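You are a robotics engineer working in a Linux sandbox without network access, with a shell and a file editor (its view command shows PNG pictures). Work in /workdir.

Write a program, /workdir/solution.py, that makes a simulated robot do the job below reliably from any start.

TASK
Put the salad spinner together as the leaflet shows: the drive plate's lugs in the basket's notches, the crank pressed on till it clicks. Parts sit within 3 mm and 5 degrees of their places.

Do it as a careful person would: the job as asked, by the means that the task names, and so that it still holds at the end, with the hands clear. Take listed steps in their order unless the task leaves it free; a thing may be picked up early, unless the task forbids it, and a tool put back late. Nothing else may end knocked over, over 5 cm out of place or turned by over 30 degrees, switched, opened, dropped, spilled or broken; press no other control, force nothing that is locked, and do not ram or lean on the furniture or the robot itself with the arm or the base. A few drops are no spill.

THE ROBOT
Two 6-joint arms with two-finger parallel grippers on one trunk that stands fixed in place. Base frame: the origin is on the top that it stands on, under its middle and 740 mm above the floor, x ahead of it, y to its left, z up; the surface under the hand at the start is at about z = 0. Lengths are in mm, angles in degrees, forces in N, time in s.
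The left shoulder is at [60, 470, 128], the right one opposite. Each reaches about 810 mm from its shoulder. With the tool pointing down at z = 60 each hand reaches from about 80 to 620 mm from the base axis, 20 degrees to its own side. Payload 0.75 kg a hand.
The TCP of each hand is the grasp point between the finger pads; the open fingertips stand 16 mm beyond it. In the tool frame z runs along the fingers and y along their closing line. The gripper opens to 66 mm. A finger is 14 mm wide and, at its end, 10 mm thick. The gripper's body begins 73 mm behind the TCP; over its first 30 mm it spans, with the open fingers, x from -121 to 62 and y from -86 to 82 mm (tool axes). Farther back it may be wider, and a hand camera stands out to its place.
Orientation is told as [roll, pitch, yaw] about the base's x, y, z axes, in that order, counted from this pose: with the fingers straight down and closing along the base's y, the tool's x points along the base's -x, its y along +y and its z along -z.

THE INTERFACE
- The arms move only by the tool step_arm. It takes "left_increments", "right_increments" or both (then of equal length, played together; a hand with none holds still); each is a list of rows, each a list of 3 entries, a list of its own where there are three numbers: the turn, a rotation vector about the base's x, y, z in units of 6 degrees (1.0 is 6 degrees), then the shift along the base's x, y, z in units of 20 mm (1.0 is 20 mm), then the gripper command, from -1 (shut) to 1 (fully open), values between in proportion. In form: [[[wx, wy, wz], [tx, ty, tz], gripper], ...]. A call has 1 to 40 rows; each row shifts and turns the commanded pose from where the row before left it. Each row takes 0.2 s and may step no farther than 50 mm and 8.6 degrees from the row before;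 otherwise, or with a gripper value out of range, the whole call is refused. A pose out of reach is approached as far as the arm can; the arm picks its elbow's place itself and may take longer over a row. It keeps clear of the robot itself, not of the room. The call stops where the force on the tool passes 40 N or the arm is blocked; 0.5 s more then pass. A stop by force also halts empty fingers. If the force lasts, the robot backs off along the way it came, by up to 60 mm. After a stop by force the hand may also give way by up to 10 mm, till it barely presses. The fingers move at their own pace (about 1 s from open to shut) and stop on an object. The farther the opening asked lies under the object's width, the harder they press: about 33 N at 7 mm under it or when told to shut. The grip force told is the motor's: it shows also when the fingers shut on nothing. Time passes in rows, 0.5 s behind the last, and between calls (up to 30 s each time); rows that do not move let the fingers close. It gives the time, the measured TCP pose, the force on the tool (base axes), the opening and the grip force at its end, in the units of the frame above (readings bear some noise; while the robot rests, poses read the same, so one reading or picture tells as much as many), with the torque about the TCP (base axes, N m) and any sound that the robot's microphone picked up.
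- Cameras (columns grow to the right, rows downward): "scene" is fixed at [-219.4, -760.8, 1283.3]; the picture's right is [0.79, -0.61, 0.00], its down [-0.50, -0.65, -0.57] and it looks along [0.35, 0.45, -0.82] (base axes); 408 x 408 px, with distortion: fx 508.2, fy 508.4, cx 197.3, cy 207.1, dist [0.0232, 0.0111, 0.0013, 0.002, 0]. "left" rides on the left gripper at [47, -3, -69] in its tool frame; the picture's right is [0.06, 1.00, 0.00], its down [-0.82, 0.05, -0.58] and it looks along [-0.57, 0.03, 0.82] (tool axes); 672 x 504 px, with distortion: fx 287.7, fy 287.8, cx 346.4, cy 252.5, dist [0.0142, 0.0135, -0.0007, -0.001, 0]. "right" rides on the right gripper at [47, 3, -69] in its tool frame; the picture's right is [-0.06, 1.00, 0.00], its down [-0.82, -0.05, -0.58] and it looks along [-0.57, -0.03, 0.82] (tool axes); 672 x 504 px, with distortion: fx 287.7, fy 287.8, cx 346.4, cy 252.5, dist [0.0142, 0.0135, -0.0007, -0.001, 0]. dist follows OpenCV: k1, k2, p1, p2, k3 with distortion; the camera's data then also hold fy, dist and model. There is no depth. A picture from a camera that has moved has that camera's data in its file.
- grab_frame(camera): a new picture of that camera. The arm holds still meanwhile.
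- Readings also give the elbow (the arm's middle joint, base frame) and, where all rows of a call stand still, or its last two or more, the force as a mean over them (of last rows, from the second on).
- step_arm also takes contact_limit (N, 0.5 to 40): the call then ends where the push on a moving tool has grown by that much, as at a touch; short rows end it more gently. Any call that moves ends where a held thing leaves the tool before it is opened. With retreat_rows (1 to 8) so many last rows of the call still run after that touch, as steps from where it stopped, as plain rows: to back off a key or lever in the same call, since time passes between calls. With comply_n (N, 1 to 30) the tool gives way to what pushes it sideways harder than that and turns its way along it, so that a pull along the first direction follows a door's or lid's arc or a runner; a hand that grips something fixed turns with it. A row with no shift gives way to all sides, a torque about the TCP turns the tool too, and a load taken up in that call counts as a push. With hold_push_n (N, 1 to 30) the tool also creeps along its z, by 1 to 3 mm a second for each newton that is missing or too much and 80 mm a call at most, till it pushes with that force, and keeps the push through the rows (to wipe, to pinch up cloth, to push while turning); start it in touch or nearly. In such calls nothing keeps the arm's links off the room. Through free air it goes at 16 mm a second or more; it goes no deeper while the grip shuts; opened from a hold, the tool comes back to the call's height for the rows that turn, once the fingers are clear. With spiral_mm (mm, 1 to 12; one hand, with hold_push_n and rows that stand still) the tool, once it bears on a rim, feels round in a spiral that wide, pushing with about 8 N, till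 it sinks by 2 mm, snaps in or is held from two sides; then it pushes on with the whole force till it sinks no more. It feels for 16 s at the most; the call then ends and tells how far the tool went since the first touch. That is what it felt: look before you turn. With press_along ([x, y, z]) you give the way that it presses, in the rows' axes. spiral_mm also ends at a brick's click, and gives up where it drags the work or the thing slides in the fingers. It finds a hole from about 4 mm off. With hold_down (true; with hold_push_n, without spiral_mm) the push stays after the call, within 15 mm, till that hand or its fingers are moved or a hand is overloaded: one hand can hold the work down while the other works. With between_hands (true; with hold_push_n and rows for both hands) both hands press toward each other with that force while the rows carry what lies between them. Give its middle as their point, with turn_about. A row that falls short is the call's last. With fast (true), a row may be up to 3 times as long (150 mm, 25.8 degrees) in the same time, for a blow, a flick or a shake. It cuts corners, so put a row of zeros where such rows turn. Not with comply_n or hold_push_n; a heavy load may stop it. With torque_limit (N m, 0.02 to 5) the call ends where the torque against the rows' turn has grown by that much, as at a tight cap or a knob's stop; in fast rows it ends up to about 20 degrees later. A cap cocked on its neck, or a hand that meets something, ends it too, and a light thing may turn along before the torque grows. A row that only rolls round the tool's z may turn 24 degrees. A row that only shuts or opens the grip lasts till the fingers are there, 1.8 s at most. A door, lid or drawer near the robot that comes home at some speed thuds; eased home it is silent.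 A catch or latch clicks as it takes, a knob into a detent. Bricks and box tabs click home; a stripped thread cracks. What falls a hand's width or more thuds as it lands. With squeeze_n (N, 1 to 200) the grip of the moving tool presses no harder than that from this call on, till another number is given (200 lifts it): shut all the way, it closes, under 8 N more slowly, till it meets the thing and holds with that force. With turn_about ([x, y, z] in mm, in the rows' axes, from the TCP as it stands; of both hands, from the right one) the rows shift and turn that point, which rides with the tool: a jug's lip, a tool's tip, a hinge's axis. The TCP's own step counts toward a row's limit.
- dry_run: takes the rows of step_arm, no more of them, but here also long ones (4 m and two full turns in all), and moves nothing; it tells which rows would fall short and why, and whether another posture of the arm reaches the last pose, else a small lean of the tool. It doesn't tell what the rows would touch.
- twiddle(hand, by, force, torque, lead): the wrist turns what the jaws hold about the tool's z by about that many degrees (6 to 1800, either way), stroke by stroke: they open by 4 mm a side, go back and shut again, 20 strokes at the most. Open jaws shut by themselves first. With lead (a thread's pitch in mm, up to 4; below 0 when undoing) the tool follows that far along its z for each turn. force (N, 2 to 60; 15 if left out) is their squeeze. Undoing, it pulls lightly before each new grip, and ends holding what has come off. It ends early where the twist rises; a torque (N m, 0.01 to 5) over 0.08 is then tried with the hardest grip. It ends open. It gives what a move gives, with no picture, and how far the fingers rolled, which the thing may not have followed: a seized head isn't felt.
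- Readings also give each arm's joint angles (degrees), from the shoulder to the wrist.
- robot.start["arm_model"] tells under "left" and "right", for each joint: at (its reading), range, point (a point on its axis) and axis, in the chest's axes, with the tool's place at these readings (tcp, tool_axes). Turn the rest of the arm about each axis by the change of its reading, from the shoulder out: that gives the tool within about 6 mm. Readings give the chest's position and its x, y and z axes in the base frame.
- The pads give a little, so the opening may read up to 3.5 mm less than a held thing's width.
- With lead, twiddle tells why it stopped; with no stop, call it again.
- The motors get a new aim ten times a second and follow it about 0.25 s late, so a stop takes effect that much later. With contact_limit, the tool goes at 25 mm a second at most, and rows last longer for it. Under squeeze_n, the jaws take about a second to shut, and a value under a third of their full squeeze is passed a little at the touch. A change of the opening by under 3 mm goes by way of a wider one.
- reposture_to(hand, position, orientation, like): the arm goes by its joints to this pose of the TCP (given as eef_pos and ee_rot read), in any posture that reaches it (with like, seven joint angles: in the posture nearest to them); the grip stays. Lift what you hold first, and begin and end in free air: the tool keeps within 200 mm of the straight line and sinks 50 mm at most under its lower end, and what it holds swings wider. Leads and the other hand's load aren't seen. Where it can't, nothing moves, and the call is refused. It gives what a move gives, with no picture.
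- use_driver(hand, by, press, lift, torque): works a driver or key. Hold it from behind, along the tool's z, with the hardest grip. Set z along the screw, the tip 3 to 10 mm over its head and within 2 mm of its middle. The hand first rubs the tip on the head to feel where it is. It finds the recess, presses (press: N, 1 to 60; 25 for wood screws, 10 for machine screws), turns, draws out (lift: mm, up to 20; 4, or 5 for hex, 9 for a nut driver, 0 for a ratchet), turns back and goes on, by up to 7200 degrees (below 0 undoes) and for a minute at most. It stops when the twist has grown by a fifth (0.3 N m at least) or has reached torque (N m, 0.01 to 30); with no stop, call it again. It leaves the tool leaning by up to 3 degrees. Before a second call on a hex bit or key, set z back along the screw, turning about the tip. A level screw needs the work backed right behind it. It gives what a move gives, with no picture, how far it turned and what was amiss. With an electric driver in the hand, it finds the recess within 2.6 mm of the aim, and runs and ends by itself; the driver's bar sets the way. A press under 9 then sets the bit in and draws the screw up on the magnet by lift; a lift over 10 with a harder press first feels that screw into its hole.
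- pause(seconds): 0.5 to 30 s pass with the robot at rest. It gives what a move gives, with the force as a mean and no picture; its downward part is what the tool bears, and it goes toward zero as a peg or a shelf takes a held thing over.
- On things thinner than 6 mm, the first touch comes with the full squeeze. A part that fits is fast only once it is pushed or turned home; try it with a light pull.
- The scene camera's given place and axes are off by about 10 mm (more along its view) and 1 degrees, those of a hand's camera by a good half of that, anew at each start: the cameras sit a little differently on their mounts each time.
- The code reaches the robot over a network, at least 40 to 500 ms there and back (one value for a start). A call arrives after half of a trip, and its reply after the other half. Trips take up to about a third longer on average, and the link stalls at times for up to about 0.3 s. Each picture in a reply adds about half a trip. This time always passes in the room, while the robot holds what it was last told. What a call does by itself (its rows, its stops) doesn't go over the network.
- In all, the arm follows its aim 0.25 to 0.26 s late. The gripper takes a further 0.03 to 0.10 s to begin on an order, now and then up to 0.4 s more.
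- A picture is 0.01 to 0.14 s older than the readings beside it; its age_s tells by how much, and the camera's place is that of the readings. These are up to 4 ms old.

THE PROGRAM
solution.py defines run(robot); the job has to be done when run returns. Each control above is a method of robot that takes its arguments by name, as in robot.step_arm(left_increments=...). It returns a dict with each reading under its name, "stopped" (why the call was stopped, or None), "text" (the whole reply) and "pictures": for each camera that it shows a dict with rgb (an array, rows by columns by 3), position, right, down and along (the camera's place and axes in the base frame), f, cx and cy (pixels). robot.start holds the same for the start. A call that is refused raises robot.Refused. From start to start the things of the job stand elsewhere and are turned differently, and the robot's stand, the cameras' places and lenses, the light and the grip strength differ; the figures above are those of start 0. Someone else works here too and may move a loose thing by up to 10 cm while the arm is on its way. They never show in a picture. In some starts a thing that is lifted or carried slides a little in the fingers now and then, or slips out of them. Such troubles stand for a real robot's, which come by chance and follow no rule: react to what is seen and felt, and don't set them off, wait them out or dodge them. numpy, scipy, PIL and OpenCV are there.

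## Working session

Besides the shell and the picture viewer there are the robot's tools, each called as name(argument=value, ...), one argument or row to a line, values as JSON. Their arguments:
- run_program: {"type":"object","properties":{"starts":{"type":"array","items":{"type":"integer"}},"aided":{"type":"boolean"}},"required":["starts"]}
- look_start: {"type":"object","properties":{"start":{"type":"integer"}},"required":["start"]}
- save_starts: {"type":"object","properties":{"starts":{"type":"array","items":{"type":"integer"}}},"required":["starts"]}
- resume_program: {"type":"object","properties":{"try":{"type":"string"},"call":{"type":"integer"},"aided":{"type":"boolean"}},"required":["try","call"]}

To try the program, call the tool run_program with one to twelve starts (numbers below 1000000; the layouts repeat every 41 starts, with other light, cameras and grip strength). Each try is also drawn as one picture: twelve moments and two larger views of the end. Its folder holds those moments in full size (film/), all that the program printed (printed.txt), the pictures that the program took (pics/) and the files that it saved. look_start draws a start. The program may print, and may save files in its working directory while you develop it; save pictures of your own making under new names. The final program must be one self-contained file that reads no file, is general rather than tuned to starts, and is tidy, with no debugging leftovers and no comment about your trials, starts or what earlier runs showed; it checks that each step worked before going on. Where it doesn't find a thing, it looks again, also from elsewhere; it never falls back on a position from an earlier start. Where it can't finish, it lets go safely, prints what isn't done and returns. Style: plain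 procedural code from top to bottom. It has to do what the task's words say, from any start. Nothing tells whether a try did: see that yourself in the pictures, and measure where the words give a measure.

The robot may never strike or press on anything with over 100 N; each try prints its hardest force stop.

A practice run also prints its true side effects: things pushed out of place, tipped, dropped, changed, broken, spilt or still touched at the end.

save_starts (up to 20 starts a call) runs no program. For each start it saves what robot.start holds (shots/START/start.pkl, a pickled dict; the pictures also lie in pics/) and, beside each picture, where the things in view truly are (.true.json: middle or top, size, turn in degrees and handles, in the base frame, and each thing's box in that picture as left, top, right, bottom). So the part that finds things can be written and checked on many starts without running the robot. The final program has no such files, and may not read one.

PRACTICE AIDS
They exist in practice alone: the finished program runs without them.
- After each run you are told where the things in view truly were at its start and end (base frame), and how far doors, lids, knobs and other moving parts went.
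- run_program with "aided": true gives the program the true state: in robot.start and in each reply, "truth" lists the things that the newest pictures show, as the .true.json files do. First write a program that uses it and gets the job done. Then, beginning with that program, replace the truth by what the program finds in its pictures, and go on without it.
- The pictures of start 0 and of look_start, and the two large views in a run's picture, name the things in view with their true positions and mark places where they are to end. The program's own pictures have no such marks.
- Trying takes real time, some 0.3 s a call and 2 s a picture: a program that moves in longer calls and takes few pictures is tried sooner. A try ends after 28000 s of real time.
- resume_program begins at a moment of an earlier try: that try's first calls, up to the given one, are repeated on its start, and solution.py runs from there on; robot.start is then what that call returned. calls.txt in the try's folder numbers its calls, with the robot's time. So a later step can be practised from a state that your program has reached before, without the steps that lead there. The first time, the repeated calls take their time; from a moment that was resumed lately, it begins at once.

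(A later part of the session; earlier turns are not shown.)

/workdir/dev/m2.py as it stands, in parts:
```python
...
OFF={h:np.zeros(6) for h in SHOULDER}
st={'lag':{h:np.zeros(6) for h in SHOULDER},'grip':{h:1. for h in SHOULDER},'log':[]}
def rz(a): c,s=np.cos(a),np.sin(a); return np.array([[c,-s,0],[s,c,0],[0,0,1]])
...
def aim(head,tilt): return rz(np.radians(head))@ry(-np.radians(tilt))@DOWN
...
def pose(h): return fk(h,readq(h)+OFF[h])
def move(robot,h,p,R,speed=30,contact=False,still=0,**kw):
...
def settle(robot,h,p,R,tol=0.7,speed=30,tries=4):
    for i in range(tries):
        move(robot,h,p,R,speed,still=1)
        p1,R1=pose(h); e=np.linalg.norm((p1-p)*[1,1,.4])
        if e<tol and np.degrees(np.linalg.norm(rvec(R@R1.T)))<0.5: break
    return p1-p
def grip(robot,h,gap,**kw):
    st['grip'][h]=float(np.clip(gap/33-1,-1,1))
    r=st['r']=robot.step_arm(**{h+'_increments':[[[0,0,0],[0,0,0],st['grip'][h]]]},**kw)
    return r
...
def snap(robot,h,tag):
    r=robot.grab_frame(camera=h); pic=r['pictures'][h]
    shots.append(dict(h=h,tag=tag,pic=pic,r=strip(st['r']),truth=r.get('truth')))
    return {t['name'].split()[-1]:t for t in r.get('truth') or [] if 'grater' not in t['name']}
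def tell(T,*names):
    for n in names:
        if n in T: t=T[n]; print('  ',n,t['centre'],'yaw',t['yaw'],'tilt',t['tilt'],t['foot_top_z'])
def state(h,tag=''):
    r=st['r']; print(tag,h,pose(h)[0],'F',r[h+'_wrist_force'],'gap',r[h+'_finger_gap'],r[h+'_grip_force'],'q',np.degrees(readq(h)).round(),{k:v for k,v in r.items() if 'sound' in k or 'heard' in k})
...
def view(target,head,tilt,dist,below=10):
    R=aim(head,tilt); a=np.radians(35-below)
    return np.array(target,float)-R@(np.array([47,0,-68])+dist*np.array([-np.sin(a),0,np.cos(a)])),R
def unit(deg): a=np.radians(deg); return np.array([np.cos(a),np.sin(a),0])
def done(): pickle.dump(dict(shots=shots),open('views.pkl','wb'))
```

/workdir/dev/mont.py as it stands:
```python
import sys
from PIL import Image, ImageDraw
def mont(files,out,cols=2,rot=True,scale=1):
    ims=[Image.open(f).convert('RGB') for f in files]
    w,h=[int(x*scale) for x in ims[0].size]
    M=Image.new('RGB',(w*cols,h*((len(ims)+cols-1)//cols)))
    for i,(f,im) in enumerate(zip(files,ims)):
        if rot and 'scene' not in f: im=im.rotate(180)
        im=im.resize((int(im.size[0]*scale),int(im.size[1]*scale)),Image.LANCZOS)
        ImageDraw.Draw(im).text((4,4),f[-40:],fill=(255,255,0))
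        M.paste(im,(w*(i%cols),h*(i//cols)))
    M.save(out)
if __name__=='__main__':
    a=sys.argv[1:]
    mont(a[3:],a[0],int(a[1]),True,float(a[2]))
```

```bash
cd /workdir; ls runs/011_start2/pics/*.png | xargs -n1 basename | tr '\n' ' '; tail -3 runs/011_start2/calls.txt; python3 dev/mont.py pics/a.png 3 0.75 $(ls runs/011_start2/pics/*.png | tail -15 | sed -n '1p;3,10p;12p;14,15p')
```

```text
056_right.png 062_right.png 064_right.png 068_left.png 070_left.png 076_left.png 077_right.png 080_left.png 081_right.png 083_left.png 085_left.png 088_left.png 090_left.png 092_left.png 095_right.png 78 89.4 s step_arm
79 89.7 s grab_frame
80 91.1 s step_arm
```

View /workdir/pics/a.png

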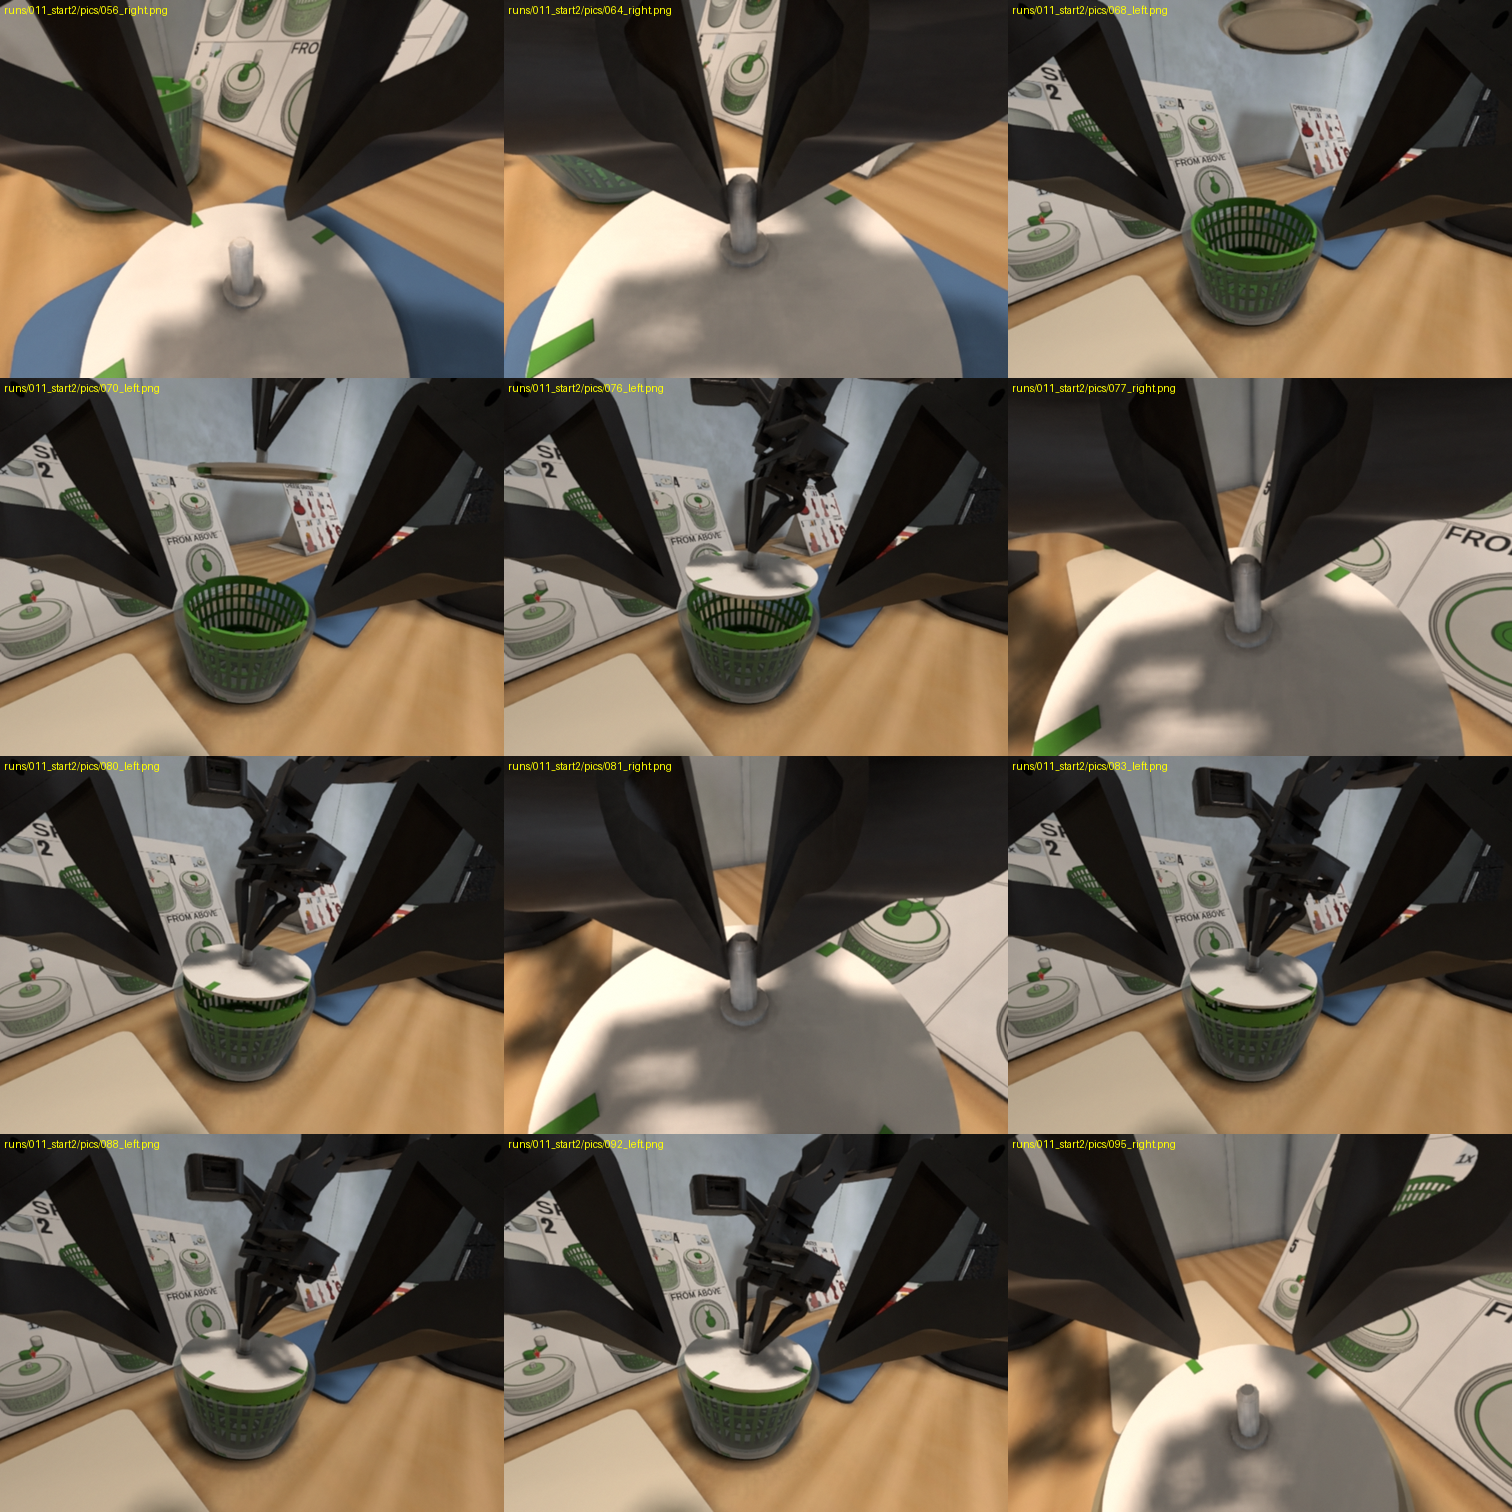

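```bash
cd /workdir; cat > dev/eC.py <<'E'
OFF['right']=np.radians([-0.08,0.47,-0.6,-0.11,1.0,2.8]); OFF['left']=np.radians([1.1,-0.1,-0.15,-1.5,0.9,-3.6])
def run(robot):
    st['r']=robot.pause(seconds=.5)
    bowl=np.array([303,29,0.]); ld=np.array([296,-452,8.])
    R=aim(5,20)
    g=ld+[0,0,33]-R[:,2]*16-6*R[:,0]+unit(5)*3
    move(robot,'right',np.array([300,-250,220]),aim(40,20))
    move(robot,'right',g+[0,0,100],R)
    print(settle(robot,'right',g+[0,0,35],R)); tell(snap(robot,'right','pre'),'lid')
    print(settle(robot,'right',g,R,speed=10)); state('right')
    r=grip(robot,'right',0); state('right'); tell(snap(robot,'right','grip'),'lid')
    p=pose('right')[0]; rel=p-ld
    move(robot,'right',p+[0,0,30],R,15,still=2); state('right'); tell(snap(robot,'right','lift'),'lid')
    Q=rz(np.radians(58)); R=Q@R; rel=Q@rel
    move(robot,'right',np.array([300,-250,240]),aim(40,20))
    move(robot,'right',bowl+rel+[0,-40,285],R,25,still=2); state('right'); tell(snap(robot,'left','under'),'lid')
    move(robot,'right',bowl+rel+[0,-10,215],R,25,still=2); state('right'); tell(snap(robot,'left','under'),'lid')
    print(settle(robot,'right',bowl+rel+[0,0,145],R,speed=25)); state('right'); T=snap(robot,'left','over'); tell(T,'lid','plate'); snap(robot,'right','over')
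    rel+=(bowl-T['lid']['centre'])*[1,1,0]
    print(settle(robot,'right',bowl+rel+[0,0,118],R,speed=15)); state('right'); T=snap(robot,'left','in'); tell(T,'lid','plate'); snap(robot,'right','in')
    rel+=(bowl-T['lid']['centre'])*[1,1,0]
    for z in (108,100,92,84,78,72):
        move(robot,'right',bowl+rel+[0,0,z],R,3,still=2); state('right'); T=snap(robot,'left','down'); tell(T,'lid')
        if pose('right')[0][2]-rel[2]>z+4: break
    move(robot,'right',pose('right')[0]+[0,0,1],R,3,still=2)
    grip(robot,'right',66); state('right'); tell(snap(robot,'left','open'),'lid','plate')
    move(robot,'right',pose('right')[0]+[0,0,70],R,15,still=2); tell(snap(robot,'right','free'),'basket','plate','bowl','lid')
    move(robot,'right',*view(bowl+[0,0,130],62,45,230,5),still=2); state('right'); snap(robot,'right','side')
    done()
E
cat dev/m2.py dev/eC.py > solution.py
```

```text
(no output)
```

resume_program(
  try="011_start2",
  call=80,
  aided=true,
)

```text
start 2: the program ran to its end; ended at 148 s after 50 calls; force stops 0; side effects: none; picture: runs/012_start2/film.png
truly, at the start (base frame, mm): spinner bowl middle [302.0, 27.0, 43.0], turned -86.0 degrees; spinner basket middle [335.0, 242.0, 52.0], turned 4.0 degrees; drive plate middle [306.0, -170.0, 31.0], turned -94.0 degrees; spinner lid middle [296.0, -452.0, 29.0], turned -175.0 degrees; spinner crank middle [294.0, 423.0, 27.0], turned 48.0 degrees; cream cutting board middle [307.0, 287.0, 4.0], turned -90.0 degrees; blue cutting board middle [310.0, -295.0, 4.0], turned -90.0 degrees; salad spinner leaflet middle [560.0, 63.0, 133.0], turned -87.0 degrees
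truly, at the end (base frame, mm): spinner bowl middle [302.0, 27.0, 43.0], turned -86.0 degrees; spinner basket middle [301.0, 27.0, 51.0], turned 10.0 degrees; drive plate middle [302.0, 29.0, 118.0], turned -86.0 degrees; spinner lid middle [302.0, 29.0, 102.0], turned -122.0 degrees; spinner crank middle [294.0, 423.0, 27.0], turned 48.0 degrees; cream cutting board middle [307.0, 287.0, 4.0], turned -90.0 degrees; blue cutting board middle [310.0, -295.0, 4.0], turned -90.0 degrees; salad spinner leaflet middle [560.0, 63.0, 133.0], turned -87.0 degrees
-1.4]
 right [ 298.6 -451.3   56.6] F [-1.4, 0.9, 3.9] gap 65.7 0.0 q [  4. -24. 152.   1.  32.  -5.] {}
 right [ 298.5 -451.7   56.3] F [1.1, 0.5, 5.8] gap 43.2 33.1 q [  4. -24. 152.   1.  32.  -5.] {}
   lid [296.0, -451.0, 29.0] yaw -176.0 tilt 0 [8.0, 50.0]
 right [ 298.9 -451.4   86.6] F [3.2, 0.5, -9.8] gap 43.2 32.4 q [  4. -29. 148.   1.  40.  -4.] {}
   lid [296.0, -451.0, 59.0] yaw -176.0 tilt 0 [37.0, 81.0]
 right [306.5  -4.3 327.6] F [-9.1, -18.8, -14.7] gap 43.0 32.1 q [ 62.  30.  28.   1. 101.  -4.] {}
   lid [306.0, -9.0, 303.0] yaw -119.0 tilt 1 [281.0, 325.0]
 right [304.7  20.9 254.9] F [12.1, 20.5, 8.6] gap 42.8 31.3 q [64. 28. 47. -0. 85. -2.] {}
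   lid [304.0, 16.0, 230.0] yaw -122.0 tilt 1 [208.0, 253.0]
[-0.8 -1.2 -3.7]
 right [303.2  30.1 189.6] F [4.1, 10.1, 5.0] gap 42.8 31.1 q [64. 26. 62. -0. 71. -1.] {}
   lid [302.0, 26.0, 165.0] yaw -122.0 tilt 0 [143.0, 187.0]
   plate [303.0, 30.0, 118.0] yaw -86.0 tilt 0 [95.0, 141.0]
[ 0.2  0.2 -0.3]
 right [305.3  34.5 166. ] F [-7.5, -13.4, -5.4] gap 42.8 30.7 q [64. 27. 65. -0. 67. -2.] {}
   lid [304.0, 31.0, 141.0] yaw -122.0 tilt 1 [119.0, 164.0]
   plate [303.0, 30.0, 118.0] yaw -86.0 tilt 0 [95.0, 141.0]
 right [303.7  32.  153.1] F [7.7, 13.8, 1.5] gap 42.8 30.6 q [64. 27. 67. -0. 65. -1.] {}
   lid [302.0, 28.0, 128.0] yaw -122.0 tilt 0 [107.0, 150.0]
 right [302.7  32.9 146.1] F [7.0, 15.3, 1.8] gap 42.8 31.7 q [65. 27. 69. -0. 63. -1.] {}
   lid [301.0, 29.0, 121.0] yaw -122.0 tilt 0 [99.0, 143.0]
 right [302.7  32.6 139.2] F [2.5, 6.7, 3.2] gap 42.8 31.1 q [64. 27. 70. -0. 61. -1.] {}
   lid [301.0, 29.0, 115.0] yaw -122.0 tilt 1 [93.0, 137.0]
 right [304.3  31.7 133.3] F [2.4, 5.8, 2.3] gap 42.8 31.2 q [64. 27. 72. -0. 60. -2.] {}
   lid [303.0, 28.0, 108.0] yaw -122.0 tilt 1 [86.0, 131.0]
 right [303.2  32.2 131.4] F [0.5, 1.9, 3.9] gap 42.8 30.8 q [65. 27. 72. -1. 60. -1.] {}
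   lid [302.0, 29.0, 107.0] yaw -122.0 tilt 1 [84.0, 130.0]
 right [303.5  32.9 134.1] F [-7.0, -13.8, -3.6] gap 65.8 0.0 q [64. 27. 71.  0. 60. -2.] {}
   lid [302.0, 29.0, 102.0] yaw -122.0 tilt 2 [76.0, 127.0]
   plate [302.0, 29.0, 118.0] yaw -86.0 tilt 0 [95.0, 141.0]
   basket [301.0, 27.0, 51.0] yaw 10.0 tilt 0 [7.0, 95.0]
   plate [302.0, 29.0, 118.0] yaw -86.0 tilt 0 [95.0, 141.0]
   bowl [302.0, 27.0, 43.0] yaw -86.0 tilt 0 [0.0, 85.0]
   lid [302.0, 29.0, 102.0] yaw -122.0 tilt 2 [76.0, 127.0]
 right [236.6 -96.2 174.2] F [6.3, 10.8, 1.1] gap 65.8 0.0 q [ 66. -12. 126.  -8.  21.   8.] {}
```

```bash
cd /workdir; ls runs/012_start2/pics/*.png | xargs -n1 basename | tr '\n' ' '; tail -3 runs/012_start2/calls.txt; head -12 runs/012_start2/printed.txt;  python3 dev/mont.py pics/a.png 3 0.75 $(ls runs/012_start2/pics/*.png | sed -n '1p;3,9p') $(ls runs/012_start2/pics/*.png | tail -4)
```

```text
108_right.png 115_right.png 117_right.png 121_left.png 123_left.png 129_left.png 130_right.png 136_left.png 137_right.png 139_left.png 141_left.png 144_left.png 146_left.png 148_left.png 152_left.png 154_right.png 156_right.png 128 145.2 s grab_frame
129 147.5 s step_arm
130 147.8 s grab_frame
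[0.1 0.4 0.1]
   lid [296.0, -452.0, 29.0] yaw -175.0 tilt 0 [8.0, 50.0]
[-0.5  0.5 -1.4]
 right [ 298.6 -451.3   56.6] F [-1.4, 0.9, 3.9] gap 65.7 0.0 q [  4. -24. 152.   1.  32.  -5.] {}
 right [ 298.5 -451.7   56.3] F [1.1, 0.5, 5.8] gap 43.2 33.1 q [  4. -24. 152.   1.  32.  -5.] {}
   lid [296.0, -451.0, 29.0] yaw -176.0 tilt 0 [8.0, 50.0]
 right [ 298.9 -451.4   86.6] F [3.2, 0.5, -9.8] gap 43.2 32.4 q [  4. -29. 148.   1.  40.  -4.] {}
   lid [296.0, -451.0, 59.0] yaw -176.0 tilt 0 [37.0, 81.0]
 right [306.5  -4.3 327.6] F [-9.1, -18.8, -14.7] gap 43.0 32.1 q [ 62.  30.  28.   1. 101.  -4.] {}
   lid [306.0, -9.0, 303.0] yaw -119.0 tilt 1 [281.0, 325.0]
 right [304.7  20.9 254.9] F [12.1, 20.5, 8.6] gap 42.8 31.3 q [64. 28. 47. -0. 85. -2.] {}
   lid [304.0, 16.0, 230.0] yaw -122.0 tilt 1 [208.0, 253.0]
```

View /workdir/pics/a.png

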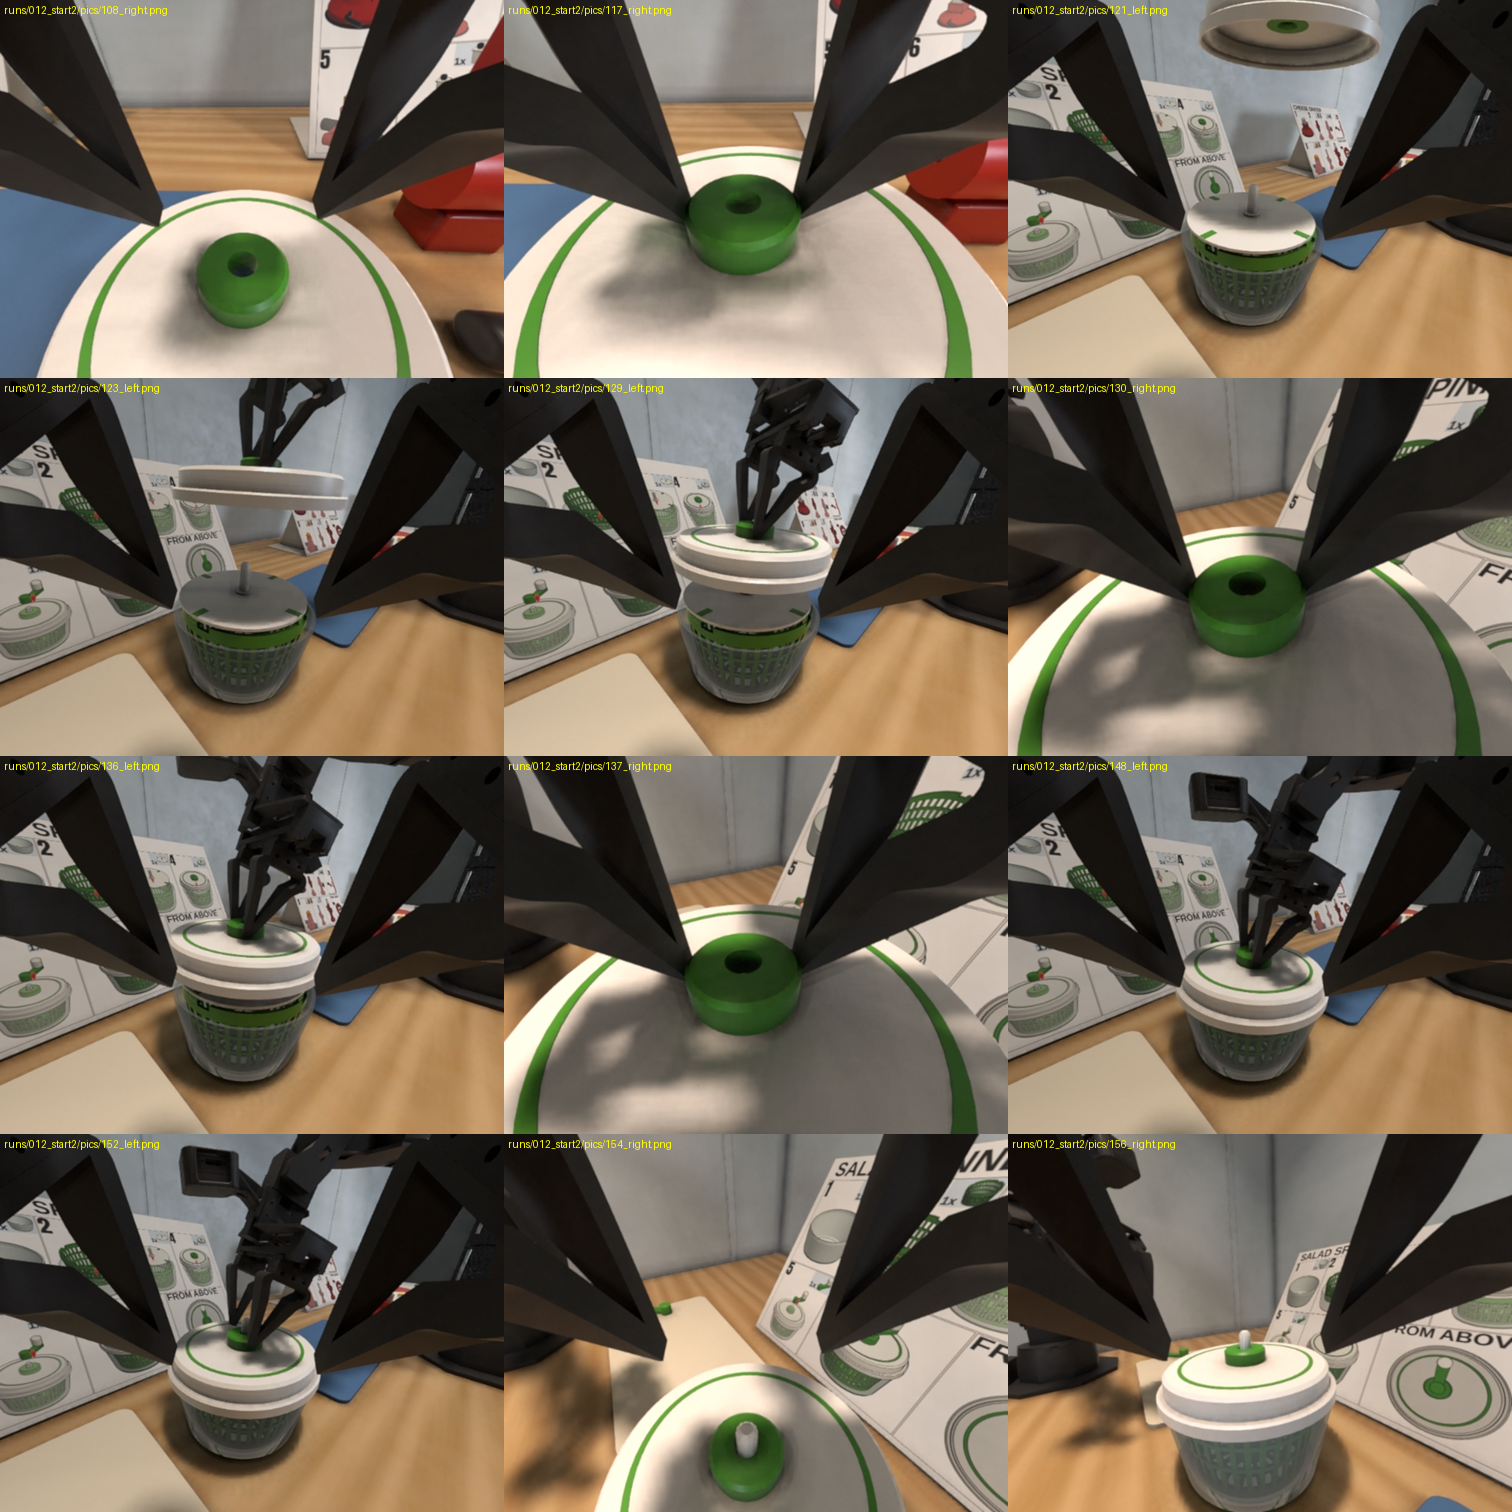

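```bash
cd /workdir; cat > dev/eD.py <<'E'
OFF['right']=np.radians([-0.08,0.47,-0.6,-0.11,1.0,2.8]); OFF['left']=np.radians([1.1,-0.1,-0.15,-1.5,0.9,-3.6])
def run(robot):
    st['r']=robot.start
    bowl=np.array([302,27,0.]); bk=np.array([335,242,8.]); pl=np.array([306,-170,8.]); ld=np.array([296,-452,8.])
    move(robot,'right',*view(bowl+[0,0,100],62,35,290,5),still=2)
    R=aim(-50,12); e=unit(40)
    g=bk+74*e+[0,0,88+16-13]-R[:,0]*3-unit(-50)*3
    move(robot,'left',g+[0,0,100],R); grip(robot,'left',30)
    settle(robot,'left',g+[0,0,25],R); settle(robot,'left',g,R,speed=10); grip(robot,'left',0)
    p=pose('left')[0]; rel=p-bk
    move(robot,'left',p+[0,0,100],R,25,still=2)
    settle(robot,'left',bowl+rel+[0,0,105],R,speed=25); T=snap(robot,'right','basket'); snap(robot,'left','basket')
    d=(bowl-T['basket']['centre'])*[1,1,0]
    settle(robot,'left',bowl+rel+d+[0,0,22],R,speed=15); snap(robot,'right','basket'); move(robot,'left',bowl+rel+d+[0,0,11],R,4,still=2)
    grip(robot,'left',14); move(robot,'left',pose('left')[0]+[0,0,70],R,15,still=2); tell(snap(robot,'right','basket0'),'basket','bowl')
    grip(robot,'left',66); snap(robot,'left','basket0')
    move(robot,'left',*view(bowl+[0,0,100],-50,35,260,5),still=2); snap(robot,'left','basket0')
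    R=aim(55,20)
    g=pl+[0,0,33]-R[:,2]*8-3*R[:,0]
    move(robot,'right',g+[0,0,100],R); grip(robot,'right',40)
    settle(robot,'right',g+[0,0,35],R); settle(robot,'right',g,R,speed=10); grip(robot,'right',0)
    p=pose('right')[0]; rel=p-pl
    move(robot,'right',p+[0,0,110],R,25,still=2)
    for z in (125,104,99):
        settle(robot,'right',bowl+rel+[0,0,z],R,speed=25); T=snap(robot,'left','plate')
        d=(bowl-T['plate']['centre'])*[1,1,0]; a=(T['basket']['yaw']-T['plate']['yaw']+45)%90-45; Q=rz(np.radians(a)); R=Q@R; rel=Q@(rel+d)
    snap(robot,'right','plate')
    move(robot,'right',bowl+rel+[0,0,88],R,3,still=2)
    grip(robot,'right',40); move(robot,'right',pose('right')[0]+[0,0,70],R,15,still=2); grip(robot,'right',66); tell(snap(robot,'left','plate0'),'basket','plate','bowl'); snap(robot,'right','plate0')
    R=aim(5,20)
    g=ld+[0,0,33]-R[:,2]*16-6*R[:,0]+unit(5)*3
    move(robot,'right',np.array([300,-250,220]),aim(40,20)); move(robot,'right',g+[0,0,100],R)
    settle(robot,'right',g+[0,0,35],R); settle(robot,'right',g,R,speed=10); grip(robot,'right',0)
    p=pose('right')[0]; rel=p-ld
    move(robot,'right',p+[0,0,30],R,15,still=2)
    Q=rz(np.radians(58)); R=Q@R; rel=Q@rel
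    move(robot,'right',np.array([300,-200,190]),aim(45,20))
    for z in (145,118):
        settle(robot,'right',bowl+rel+[0,0,z],R,speed=25); T=snap(robot,'left','lid'); rel+=(bowl-T['lid']['centre'])*[1,1,0]
    snap(robot,'right','lid')
    for z in (100,90,84,78,74):
        move(robot,'right',bowl+rel+[0,0,z],R,3,still=2); state('right'); tell(snap(robot,'left','lid'),'lid')
    grip(robot,'right',66); move(robot,'right',pose('right')[0]+[0,0,70],R,15,still=2); tell(snap(robot,'right','lid0'),'basket','plate','bowl','lid'); snap(robot,'left','lid0')
    move(robot,'right',*view(bowl+[0,0,130],62,40,230,5),still=2); snap(robot,'right','lid0')
    ck=np.array([294,423,8.])-27.5*unit(138)
    R=aim(-42,15); g=ck+[0,0,9]-R[:,2]*16-4*R[:,0]+unit(-42)*1
    move(robot,'left',g+[0,0,150],R); snap(robot,'left','crank')
    settle(robot,'left',g+[0,0,45],R); snap(robot,'left','crank'); grip(robot,'left',44); settle(robot,'left',g,R,speed=10); grip(robot,'left',0); state('left'); tell(snap(robot,'left','crank'),'crank')
    p=pose('left')[0]; rel=p-ck
    move(robot,'left',p+[0,0,140],R,25,still=2); snap(robot,'left','crank')
    Q=rz(np.radians(-18)); R=Q@R; rel=Q@rel
    move(robot,'left',bowl+rel+[0,30,290],R,25,still=2); snap(robot,'right','under')
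    move(robot,'left',bowl+rel+[0,-30,230],R,25,still=2); snap(robot,'right','under')
    for z in (160,146,142):
        settle(robot,'left',bowl+rel+[0,0,z],R,speed=25); T=snap(robot,'right','crank'); snap(robot,'left','crank'); tell(T,'crank','plate')
        rel+=(np.array(T['plate']['centre'])-T['crank']['centre']+27.5*unit(T['crank']['yaw']+90))*[1,1,0]
    for z in (135,128,122,116,110,104):
        r=move(robot,'left',bowl+rel+[0,0,z],R,3,still=2,contact=True); state('left'); print([l for l in r['text'].split('\n') if not l.startswith(('left_','right_','chest','clock','left joints'))]); tell(snap(robot,'right','press'),'crank')
    snap(robot,'left','press')
    move(robot,'left',pose('left')[0]+[0,0,1],R,3,still=2)
    grip(robot,'left',50); move(robot,'left',pose('left')[0]+[0,0,70],R,15,still=2); tell(snap(robot,'right','crank0'),'basket','plate','bowl','lid','crank'); snap(robot,'left','crank0')
    done()
E
cat dev/m2.py dev/eD.py > solution.py
```

```text
(no output)
```

run_program(
  starts=[2],
  aided=true,
)

```text
start 2: the program crashed; ended at 111 s after 77 calls; force stops 0; side effects: none; picture: runs/013_start2/film.png
truly, at the start (base frame, mm): spinner bowl middle [302.0, 27.0, 43.0], turned -86.0 degrees; spinner basket middle [335.0, 242.0, 52.0], turned 4.0 degrees; drive plate middle [306.0, -170.0, 31.0], turned -94.0 degrees; spinner lid middle [296.0, -452.0, 29.0], turned -175.0 degrees; spinner crank middle [294.0, 423.0, 27.0], turned 48.0 degrees; cream cutting board middle [307.0, 287.0, 4.0], turned -90.0 degrees; blue cutting board middle [310.0, -295.0, 4.0], turned -90.0 degrees; salad spinner leaflet middle [560.0, 63.0, 133.0], turned -87.0 degrees
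truly, at the end (base frame, mm): spinner bowl middle [302.0, 27.0, 43.0], turned -86.0 degrees; spinner basket middle [291.0, 295.0, 52.0], turned 5.0 degrees; drive plate middle [302.0, 27.0, 72.0], turned -86.0 degrees; spinner lid middle [297.0, -396.0, 29.0], turned -168.0 degrees; spinner crank middle [294.0, 423.0, 27.0], turned 48.0 degrees; cream cutting board middle [307.0, 287.0, 4.0], turned -90.0 degrees; salad spinner leaflet middle [560.0, 63.0, 133.0], turned -87.0 degrees
   basket [291.0, 295.0, 52.0] yaw 5.0 tilt 0 [8.0, 96.0]
   bowl [302.0, 27.0, 43.0] yaw -86.0 tilt 0 [0.0, 85.0]
   basket [291.0, 295.0, 52.0] yaw 5.0 tilt 0 [8.0, 96.0]
   plate [302.0, 27.0, 72.0] yaw -86.0 tilt 3 [44.0, 101.0]
   bowl [302.0, 27.0, 43.0] yaw -86.0 tilt 0 [0.0, 85.0]
STOP stopped in row 8 (right hand): the held thing left the tool; the commanded pose is now the measured one
Traceback (most recent call last):
  File "solution.py", line 114, in run
    move(robot,'right',bowl+rel+[0,0,z],R,3,still=2); state('right'); tell(snap(robot,'left','lid'),'lid')
    ~~~~^^^^^^^^^^^^^^^^^^^^^^^^^^^^^^^^^^^^^^^^^^^^
  File "solution.py", line 39, in move
    r=st['r']=robot.step_arm(**{h+'_increments':rows},**kw)
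              ~~~~~~~~~~~~~~^^^^^^^^^^^^^^^^^^^^^^^^^^^^^^^
Refused: the rows must be a list of 1 to 40 entries
```

```bash
cd /workdir; head -32 runs/013_start2/printed.txt; grep -n . runs/013_start2/calls.txt | tail -2; python3 dev/mont.py pics/a.png 3 0.75 $(ls runs/013_start2/pics/*.png | tail -21 | sed -n '1,12p') 
```

```text
   basket [291.0, 295.0, 52.0] yaw 5.0 tilt 0 [8.0, 96.0]
   bowl [302.0, 27.0, 43.0] yaw -86.0 tilt 0 [0.0, 85.0]
   basket [291.0, 295.0, 52.0] yaw 5.0 tilt 0 [8.0, 96.0]
   plate [302.0, 27.0, 72.0] yaw -86.0 tilt 3 [44.0, 101.0]
   bowl [302.0, 27.0, 43.0] yaw -86.0 tilt 0 [0.0, 85.0]
STOP stopped in row 8 (right hand): the held thing left the tool; the commanded pose is now the measured one
Traceback (most recent call last):
  File "solution.py", line 114, in run
    move(robot,'right',bowl+rel+[0,0,z],R,3,still=2); state('right'); tell(snap(robot,'left','lid'),'lid')
    ~~~~^^^^^^^^^^^^^^^^^^^^^^^^^^^^^^^^^^^^^^^^^^^^
  File "solution.py", line 39, in move
    r=st['r']=robot.step_arm(**{h+'_increments':rows},**kw)
              ~~~~~~~~~~~~~~^^^^^^^^^^^^^^^^^^^^^^^^^^^^^^^
Refused: the rows must be a list of 1 to 40 entries
75:75 110.5 s grab_frame
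76:76 110.9 s grab_frame
```

View /workdir/pics/a.png

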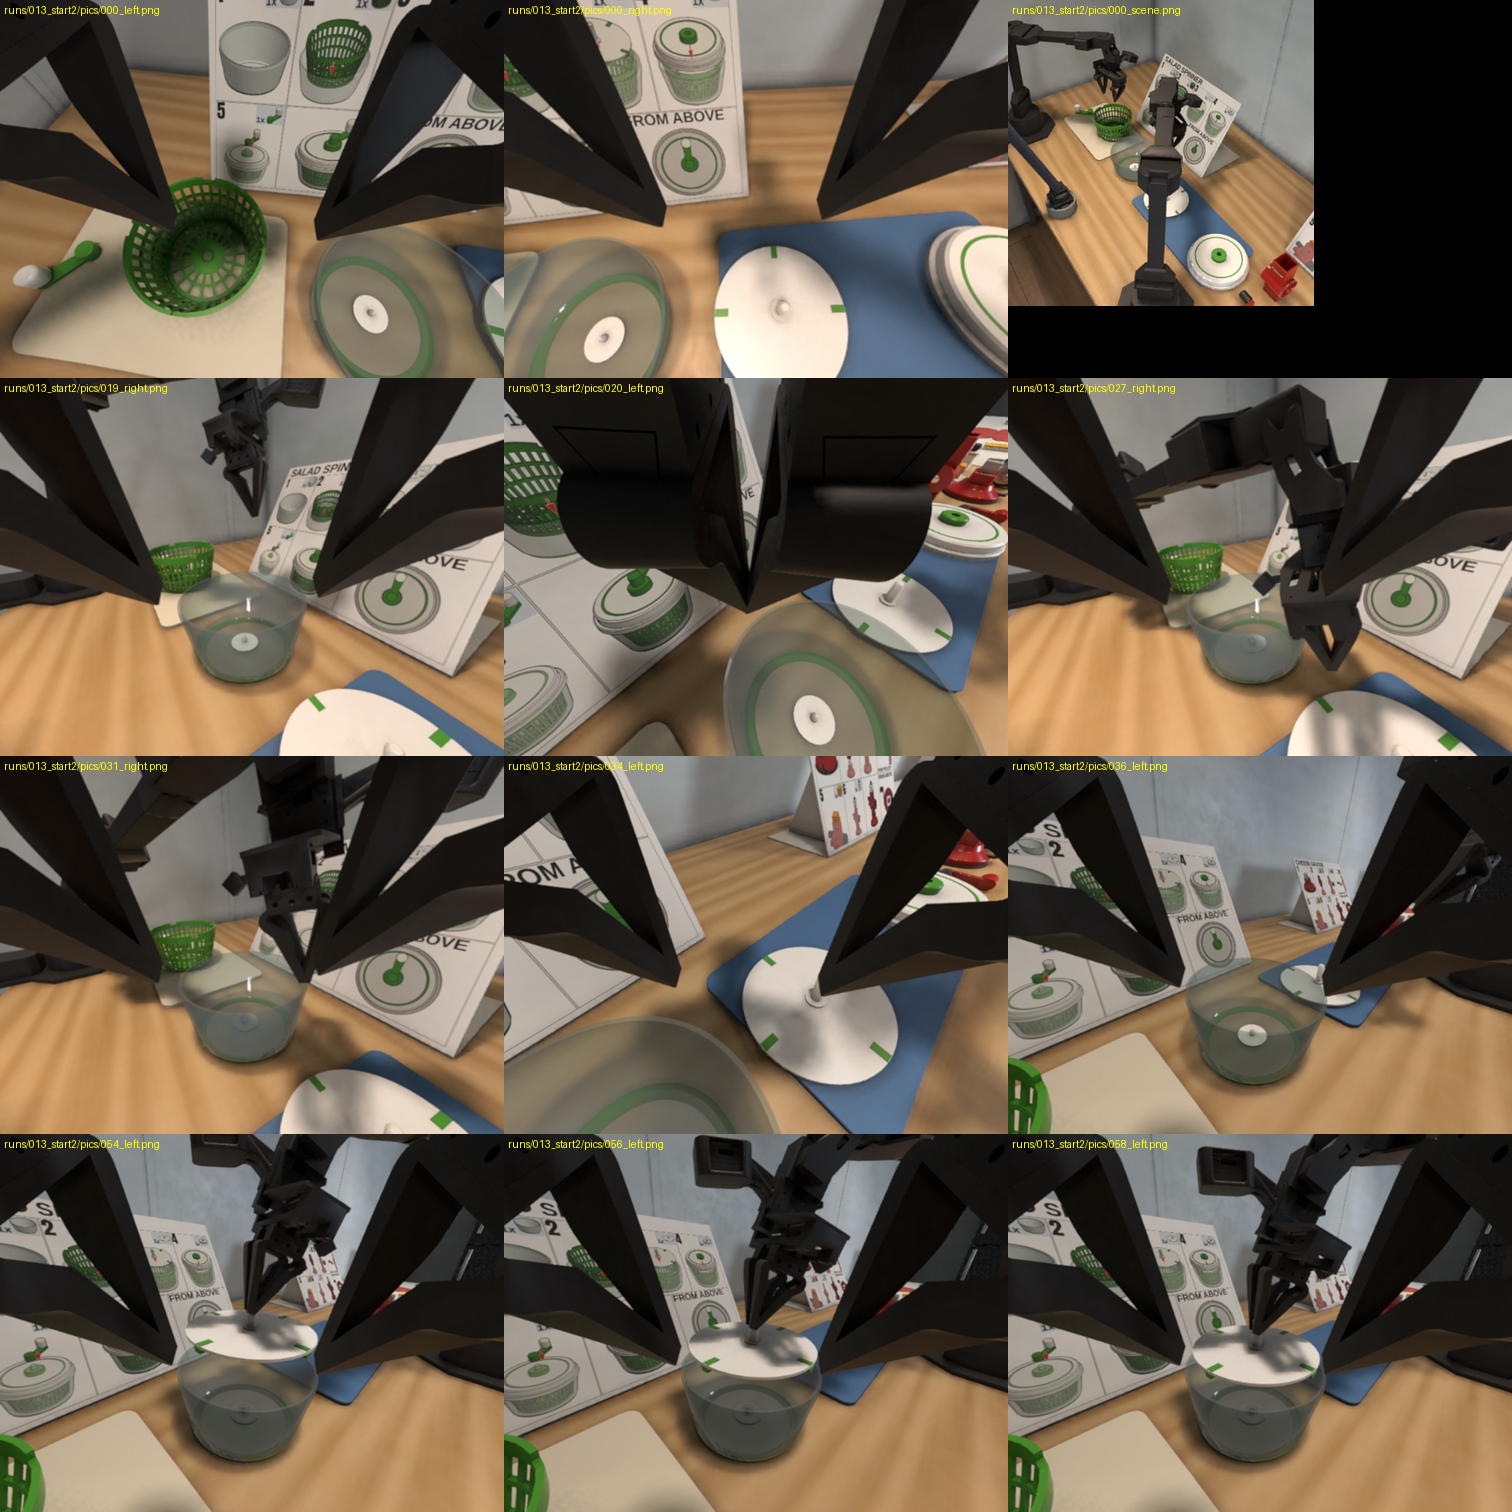

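```bash
cd /workdir; cat > dev/eE.py <<'E'
OFF['right']=np.radians([-0.08,0.47,-0.6,-0.11,1.0,2.8]); OFF['left']=np.radians([1.1,-0.1,-0.15,-1.5,0.9,-3.6])
def run(robot):
    st['r']=robot.pause(seconds=.5)
    bowl=np.array([302,28,0.])
    tell(snap(robot,'right','lid0'),'basket','plate','bowl','lid')
    ck=np.array([294,423,8.])-27.5*unit(138)
    R=aim(-42,15); g=ck+[0,0,9]-R[:,2]*16-4*R[:,0]+unit(-42)*1
    move(robot,'left',g+[0,0,150],R); snap(robot,'left','crank')
    settle(robot,'left',g+[0,0,45],R); tell(snap(robot,'left','crank'),'crank'); grip(robot,'left',44); settle(robot,'left',g,R,speed=10); grip(robot,'left',0); state('left'); tell(snap(robot,'left','crank'),'crank')
    p=pose('left')[0]; rel=p-ck
    move(robot,'left',p+[0,0,140],R,25,still=2); snap(robot,'left','crank')
    Q=rz(np.radians(-18)); R=Q@R; rel=Q@rel
    move(robot,'left',bowl+rel+[0,30,270],R,25,still=2); snap(robot,'right','under')
    move(robot,'left',bowl+rel+[0,-20,215],R,25,still=2); snap(robot,'right','under')
    for z in (160,150,146):
        settle(robot,'left',bowl+rel+[0,0,z],R,speed=25); T=snap(robot,'right','crank'); snap(robot,'left','crank'); tell(T,'crank','plate')
        rel+=(np.array(T['plate']['centre'])-T['crank']['centre']+27.5*unit(T['crank']['yaw']+90))*[1,1,0]
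    for z in (138,130,123,116,110,104):
        r=move(robot,'left',bowl+rel+[0,0,z],R,3,still=2,contact=True); state('left'); print([l for l in r['text'].split('\n') if not l.startswith(('left_','right_','chest','clock','left joints'))]); tell(snap(robot,'right','press'),'crank','plate')
    snap(robot,'left','press')
    move(robot,'left',pose('left')[0]+[0,0,1],R,3,still=2)
    grip(robot,'left',50); move(robot,'left',pose('left')[0]+[0,0,70],R,15,still=2); tell(snap(robot,'right','crank0'),'basket','plate','bowl','lid','crank'); snap(robot,'left','crank0')
    done()
E
cat dev/m2.py dev/eE.py > solution.py
```

```text
(no output)
```

resume_program(
  try="012_start2",
  call=129,
  aided=true,
)

```text
start 2: the program ran to its end; ended at 207 s after 56 calls; force stops 0; side effects: none; picture: runs/014_start2/film.png
truly, at the start (base frame, mm): spinner bowl middle [302.0, 27.0, 43.0], turned -86.0 degrees; spinner basket middle [335.0, 242.0, 52.0], turned 4.0 degrees; drive plate middle [306.0, -170.0, 31.0], turned -94.0 degrees; spinner lid middle [296.0, -452.0, 29.0], turned -175.0 degrees; spinner crank middle [294.0, 423.0, 27.0], turned 48.0 degrees; cream cutting board middle [307.0, 287.0, 4.0], turned -90.0 degrees; blue cutting board middle [310.0, -295.0, 4.0], turned -90.0 degrees; salad spinner leaflet middle [560.0, 63.0, 133.0], turned -87.0 degrees
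truly, at the end (base frame, mm): spinner bowl middle [302.0, 27.0, 43.0], turned -86.0 degrees; spinner basket middle [302.0, 27.0, 51.0], turned 9.0 degrees; drive plate middle [303.0, 30.0, 118.0], turned -87.0 degrees; spinner lid middle [302.0, 29.0, 102.0], turned -116.0 degrees; spinner crank middle [290.0, 54.0, 145.0], turned 27.0 degrees; blue cutting board middle [310.0, -295.0, 4.0], turned -90.0 degrees; salad spinner leaflet middle [560.0, 63.0, 133.0], turned -87.0 degrees; cream cutting board middle [307.0, 287.0, 4.0], turned -90.0 degrees
   basket [301.0, 27.0, 51.0] yaw 10.0 tilt 0 [7.0, 95.0]
   plate [303.0, 30.0, 118.0] yaw -86.0 tilt 0 [95.0, 141.0]
   bowl [302.0, 27.0, 43.0] yaw -86.0 tilt 0 [0.0, 85.0]
   lid [302.0, 29.0, 102.0] yaw -117.0 tilt 1 [79.0, 125.0]
   crank [294.0, 423.0, 27.0] yaw 48.0 tilt 0 [8.0, 46.0]
 left [313.2 403.8  32.7] F [6.4, -1.2, 0.3] gap 23.0 33.5 q [-10. -11. 145. -13.  34.  48.] {}
   crank [293.0, 423.0, 27.0] yaw 46.0 tilt 0 [8.0, 46.0]
   crank [285.0, 55.0, 182.0] yaw 28.0 tilt 1 [162.0, 201.0]
   plate [303.0, 30.0, 118.0] yaw -86.0 tilt 0 [95.0, 141.0]
   crank [289.0, 55.0, 170.0] yaw 28.0 tilt 0 [151.0, 189.0]
   plate [303.0, 30.0, 118.0] yaw -86.0 tilt 0 [95.0, 141.0]
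   crank [291.0, 52.0, 167.0] yaw 28.0 tilt 1 [147.0, 186.0]
   plate [303.0, 30.0, 118.0] yaw -86.0 tilt 0 [95.0, 141.0]
 left [307.3  28.7 158.8] F [6.8, -14.4, 2.8] gap 23.0 33.2 q [-62.  20.  78.   2.  67.   3.] {}
[]
   crank [291.0, 55.0, 156.0] yaw 28.0 tilt 1 [136.0, 175.0]
   plate [303.0, 30.0, 118.0] yaw -86.0 tilt 0 [95.0, 141.0]
 left [305.4  28.2 152.7] F [7.9, -13.3, 3.2] gap 23.0 33.3 q [-62.  20.  79.   2.  66.   2.] {}
[]
   crank [289.0, 55.0, 149.0] yaw 28.0 tilt 1 [130.0, 169.0]
   plate [302.0, 30.0, 118.0] yaw -86.0 tilt 0 [95.0, 141.0]
 left [306.1  28.3 147.5] F [3.3, -6.7, 11.9] gap 23.0 33.0 q [-62.  20.  80.   2.  64.   2.] {'heard': 'snap'}
['heard: snap']
   crank [290.0, 54.0, 144.0] yaw 28.0 tilt 0 [125.0, 164.0]
   plate [303.0, 30.0, 118.0] yaw -86.0 tilt 0 [95.0, 141.0]
 left [307.6  27.2 147.6] F [3.9, -10.2, 16.7] gap 23.0 33.2 q [-62.  20.  81.   2.  63.   3.] {}
[]
   crank [291.0, 53.0, 145.0] yaw 27.0 tilt 1 [126.0, 164.0]
   plate [304.0, 29.0, 118.0] yaw -86.0 tilt 1 [94.0, 142.0]
 left [308.2  26.8 147.6] F [3.8, -8.4, 20.0] gap 22.5 32.8 q [-62.  19.  81.   2.  62.   3.] {}
[]
   crank [292.0, 53.0, 145.0] yaw 27.0 tilt 1 [126.0, 165.0]
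   plate [304.0, 28.0, 118.0] yaw -86.0 tilt 1 [94.0, 142.0]
 left [308.2  26.8 147.3] F [1.3, -1.4, 19.8] gap 23.0 33.2 q [-62.  19.  82.   2.  61.   3.] {}
[]
   crank [292.0, 53.0, 145.0] yaw 27.0 tilt 1 [125.0, 164.0]
   plate [304.0, 28.0, 118.0] yaw -86.0 tilt 1 [94.0, 142.0]
   basket [302.0, 27.0, 51.0] yaw 9.0 tilt 0 [7.0, 95.0]
   plate [303.0, 30.0, 118.0] yaw -87.0 tilt 0 [95.0, 141.0]
   bowl [302.0, 27.0, 43.0] yaw -86.0 tilt 0 [0.0, 85.0]
   lid [302.0, 29.0, 102.0] yaw -116.0 tilt 0 [81.0, 123.0]
   crank [290.0, 54.0, 145.0] yaw 27.0 tilt 0 [126.0, 164.0]
```

```bash
cd /workdir; head -22 runs/014_start2/printed.txt; grep -n . runs/014_start2/calls.txt | tail -2; python3 dev/mont.py pics/a.png 3 0.75 $(ls runs/014_start2/pics/*.png | sed -n '2,4p;6,9p;12,13p') $(ls runs/014_start2/pics/*.png | tail -3) 
```

```text
   basket [301.0, 27.0, 51.0] yaw 10.0 tilt 0 [7.0, 95.0]
   plate [303.0, 30.0, 118.0] yaw -86.0 tilt 0 [95.0, 141.0]
   bowl [302.0, 27.0, 43.0] yaw -86.0 tilt 0 [0.0, 85.0]
   lid [302.0, 29.0, 102.0] yaw -117.0 tilt 1 [79.0, 125.0]
   crank [294.0, 423.0, 27.0] yaw 48.0 tilt 0 [8.0, 46.0]
 left [313.2 403.8  32.7] F [6.4, -1.2, 0.3] gap 23.0 33.5 q [-10. -11. 145. -13.  34.  48.] {}
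   crank [293.0, 423.0, 27.0] yaw 46.0 tilt 0 [8.0, 46.0]
   crank [285.0, 55.0, 182.0] yaw 28.0 tilt 1 [162.0, 201.0]
   plate [303.0, 30.0, 118.0] yaw -86.0 tilt 0 [95.0, 141.0]
   crank [289.0, 55.0, 170.0] yaw 28.0 tilt 0 [151.0, 189.0]
   plate [303.0, 30.0, 118.0] yaw -86.0 tilt 0 [95.0, 141.0]
   crank [291.0, 52.0, 167.0] yaw 28.0 tilt 1 [147.0, 186.0]
   plate [303.0, 30.0, 118.0] yaw -86.0 tilt 0 [95.0, 141.0]
 left [307.3  28.7 158.8] F [6.8, -14.4, 2.8] gap 23.0 33.2 q [-62.  20.  78.   2.  67.   3.] {}
[]
   crank [291.0, 55.0, 156.0] yaw 28.0 tilt 1 [136.0, 175.0]
   plate [303.0, 30.0, 118.0] yaw -86.0 tilt 0 [95.0, 141.0]
 left [305.4  28.2 152.7] F [7.9, -13.3, 3.2] gap 23.0 33.3 q [-62.  20.  79.   2.  66.   2.] {}
[]
   crank [289.0, 55.0, 149.0] yaw 28.0 tilt 1 [130.0, 169.0]
   plate [302.0, 30.0, 118.0] yaw -86.0 tilt 0 [95.0, 141.0]
 left [306.1  28.3 147.5] F [3.3, -6.7, 11.9] gap 23.0 33.0 q [-62.  20.  80.   2.  64.   2.] {'heard': 'snap'}
184:184 206.9 s grab_frame
185:185 207.2 s grab_frame
```

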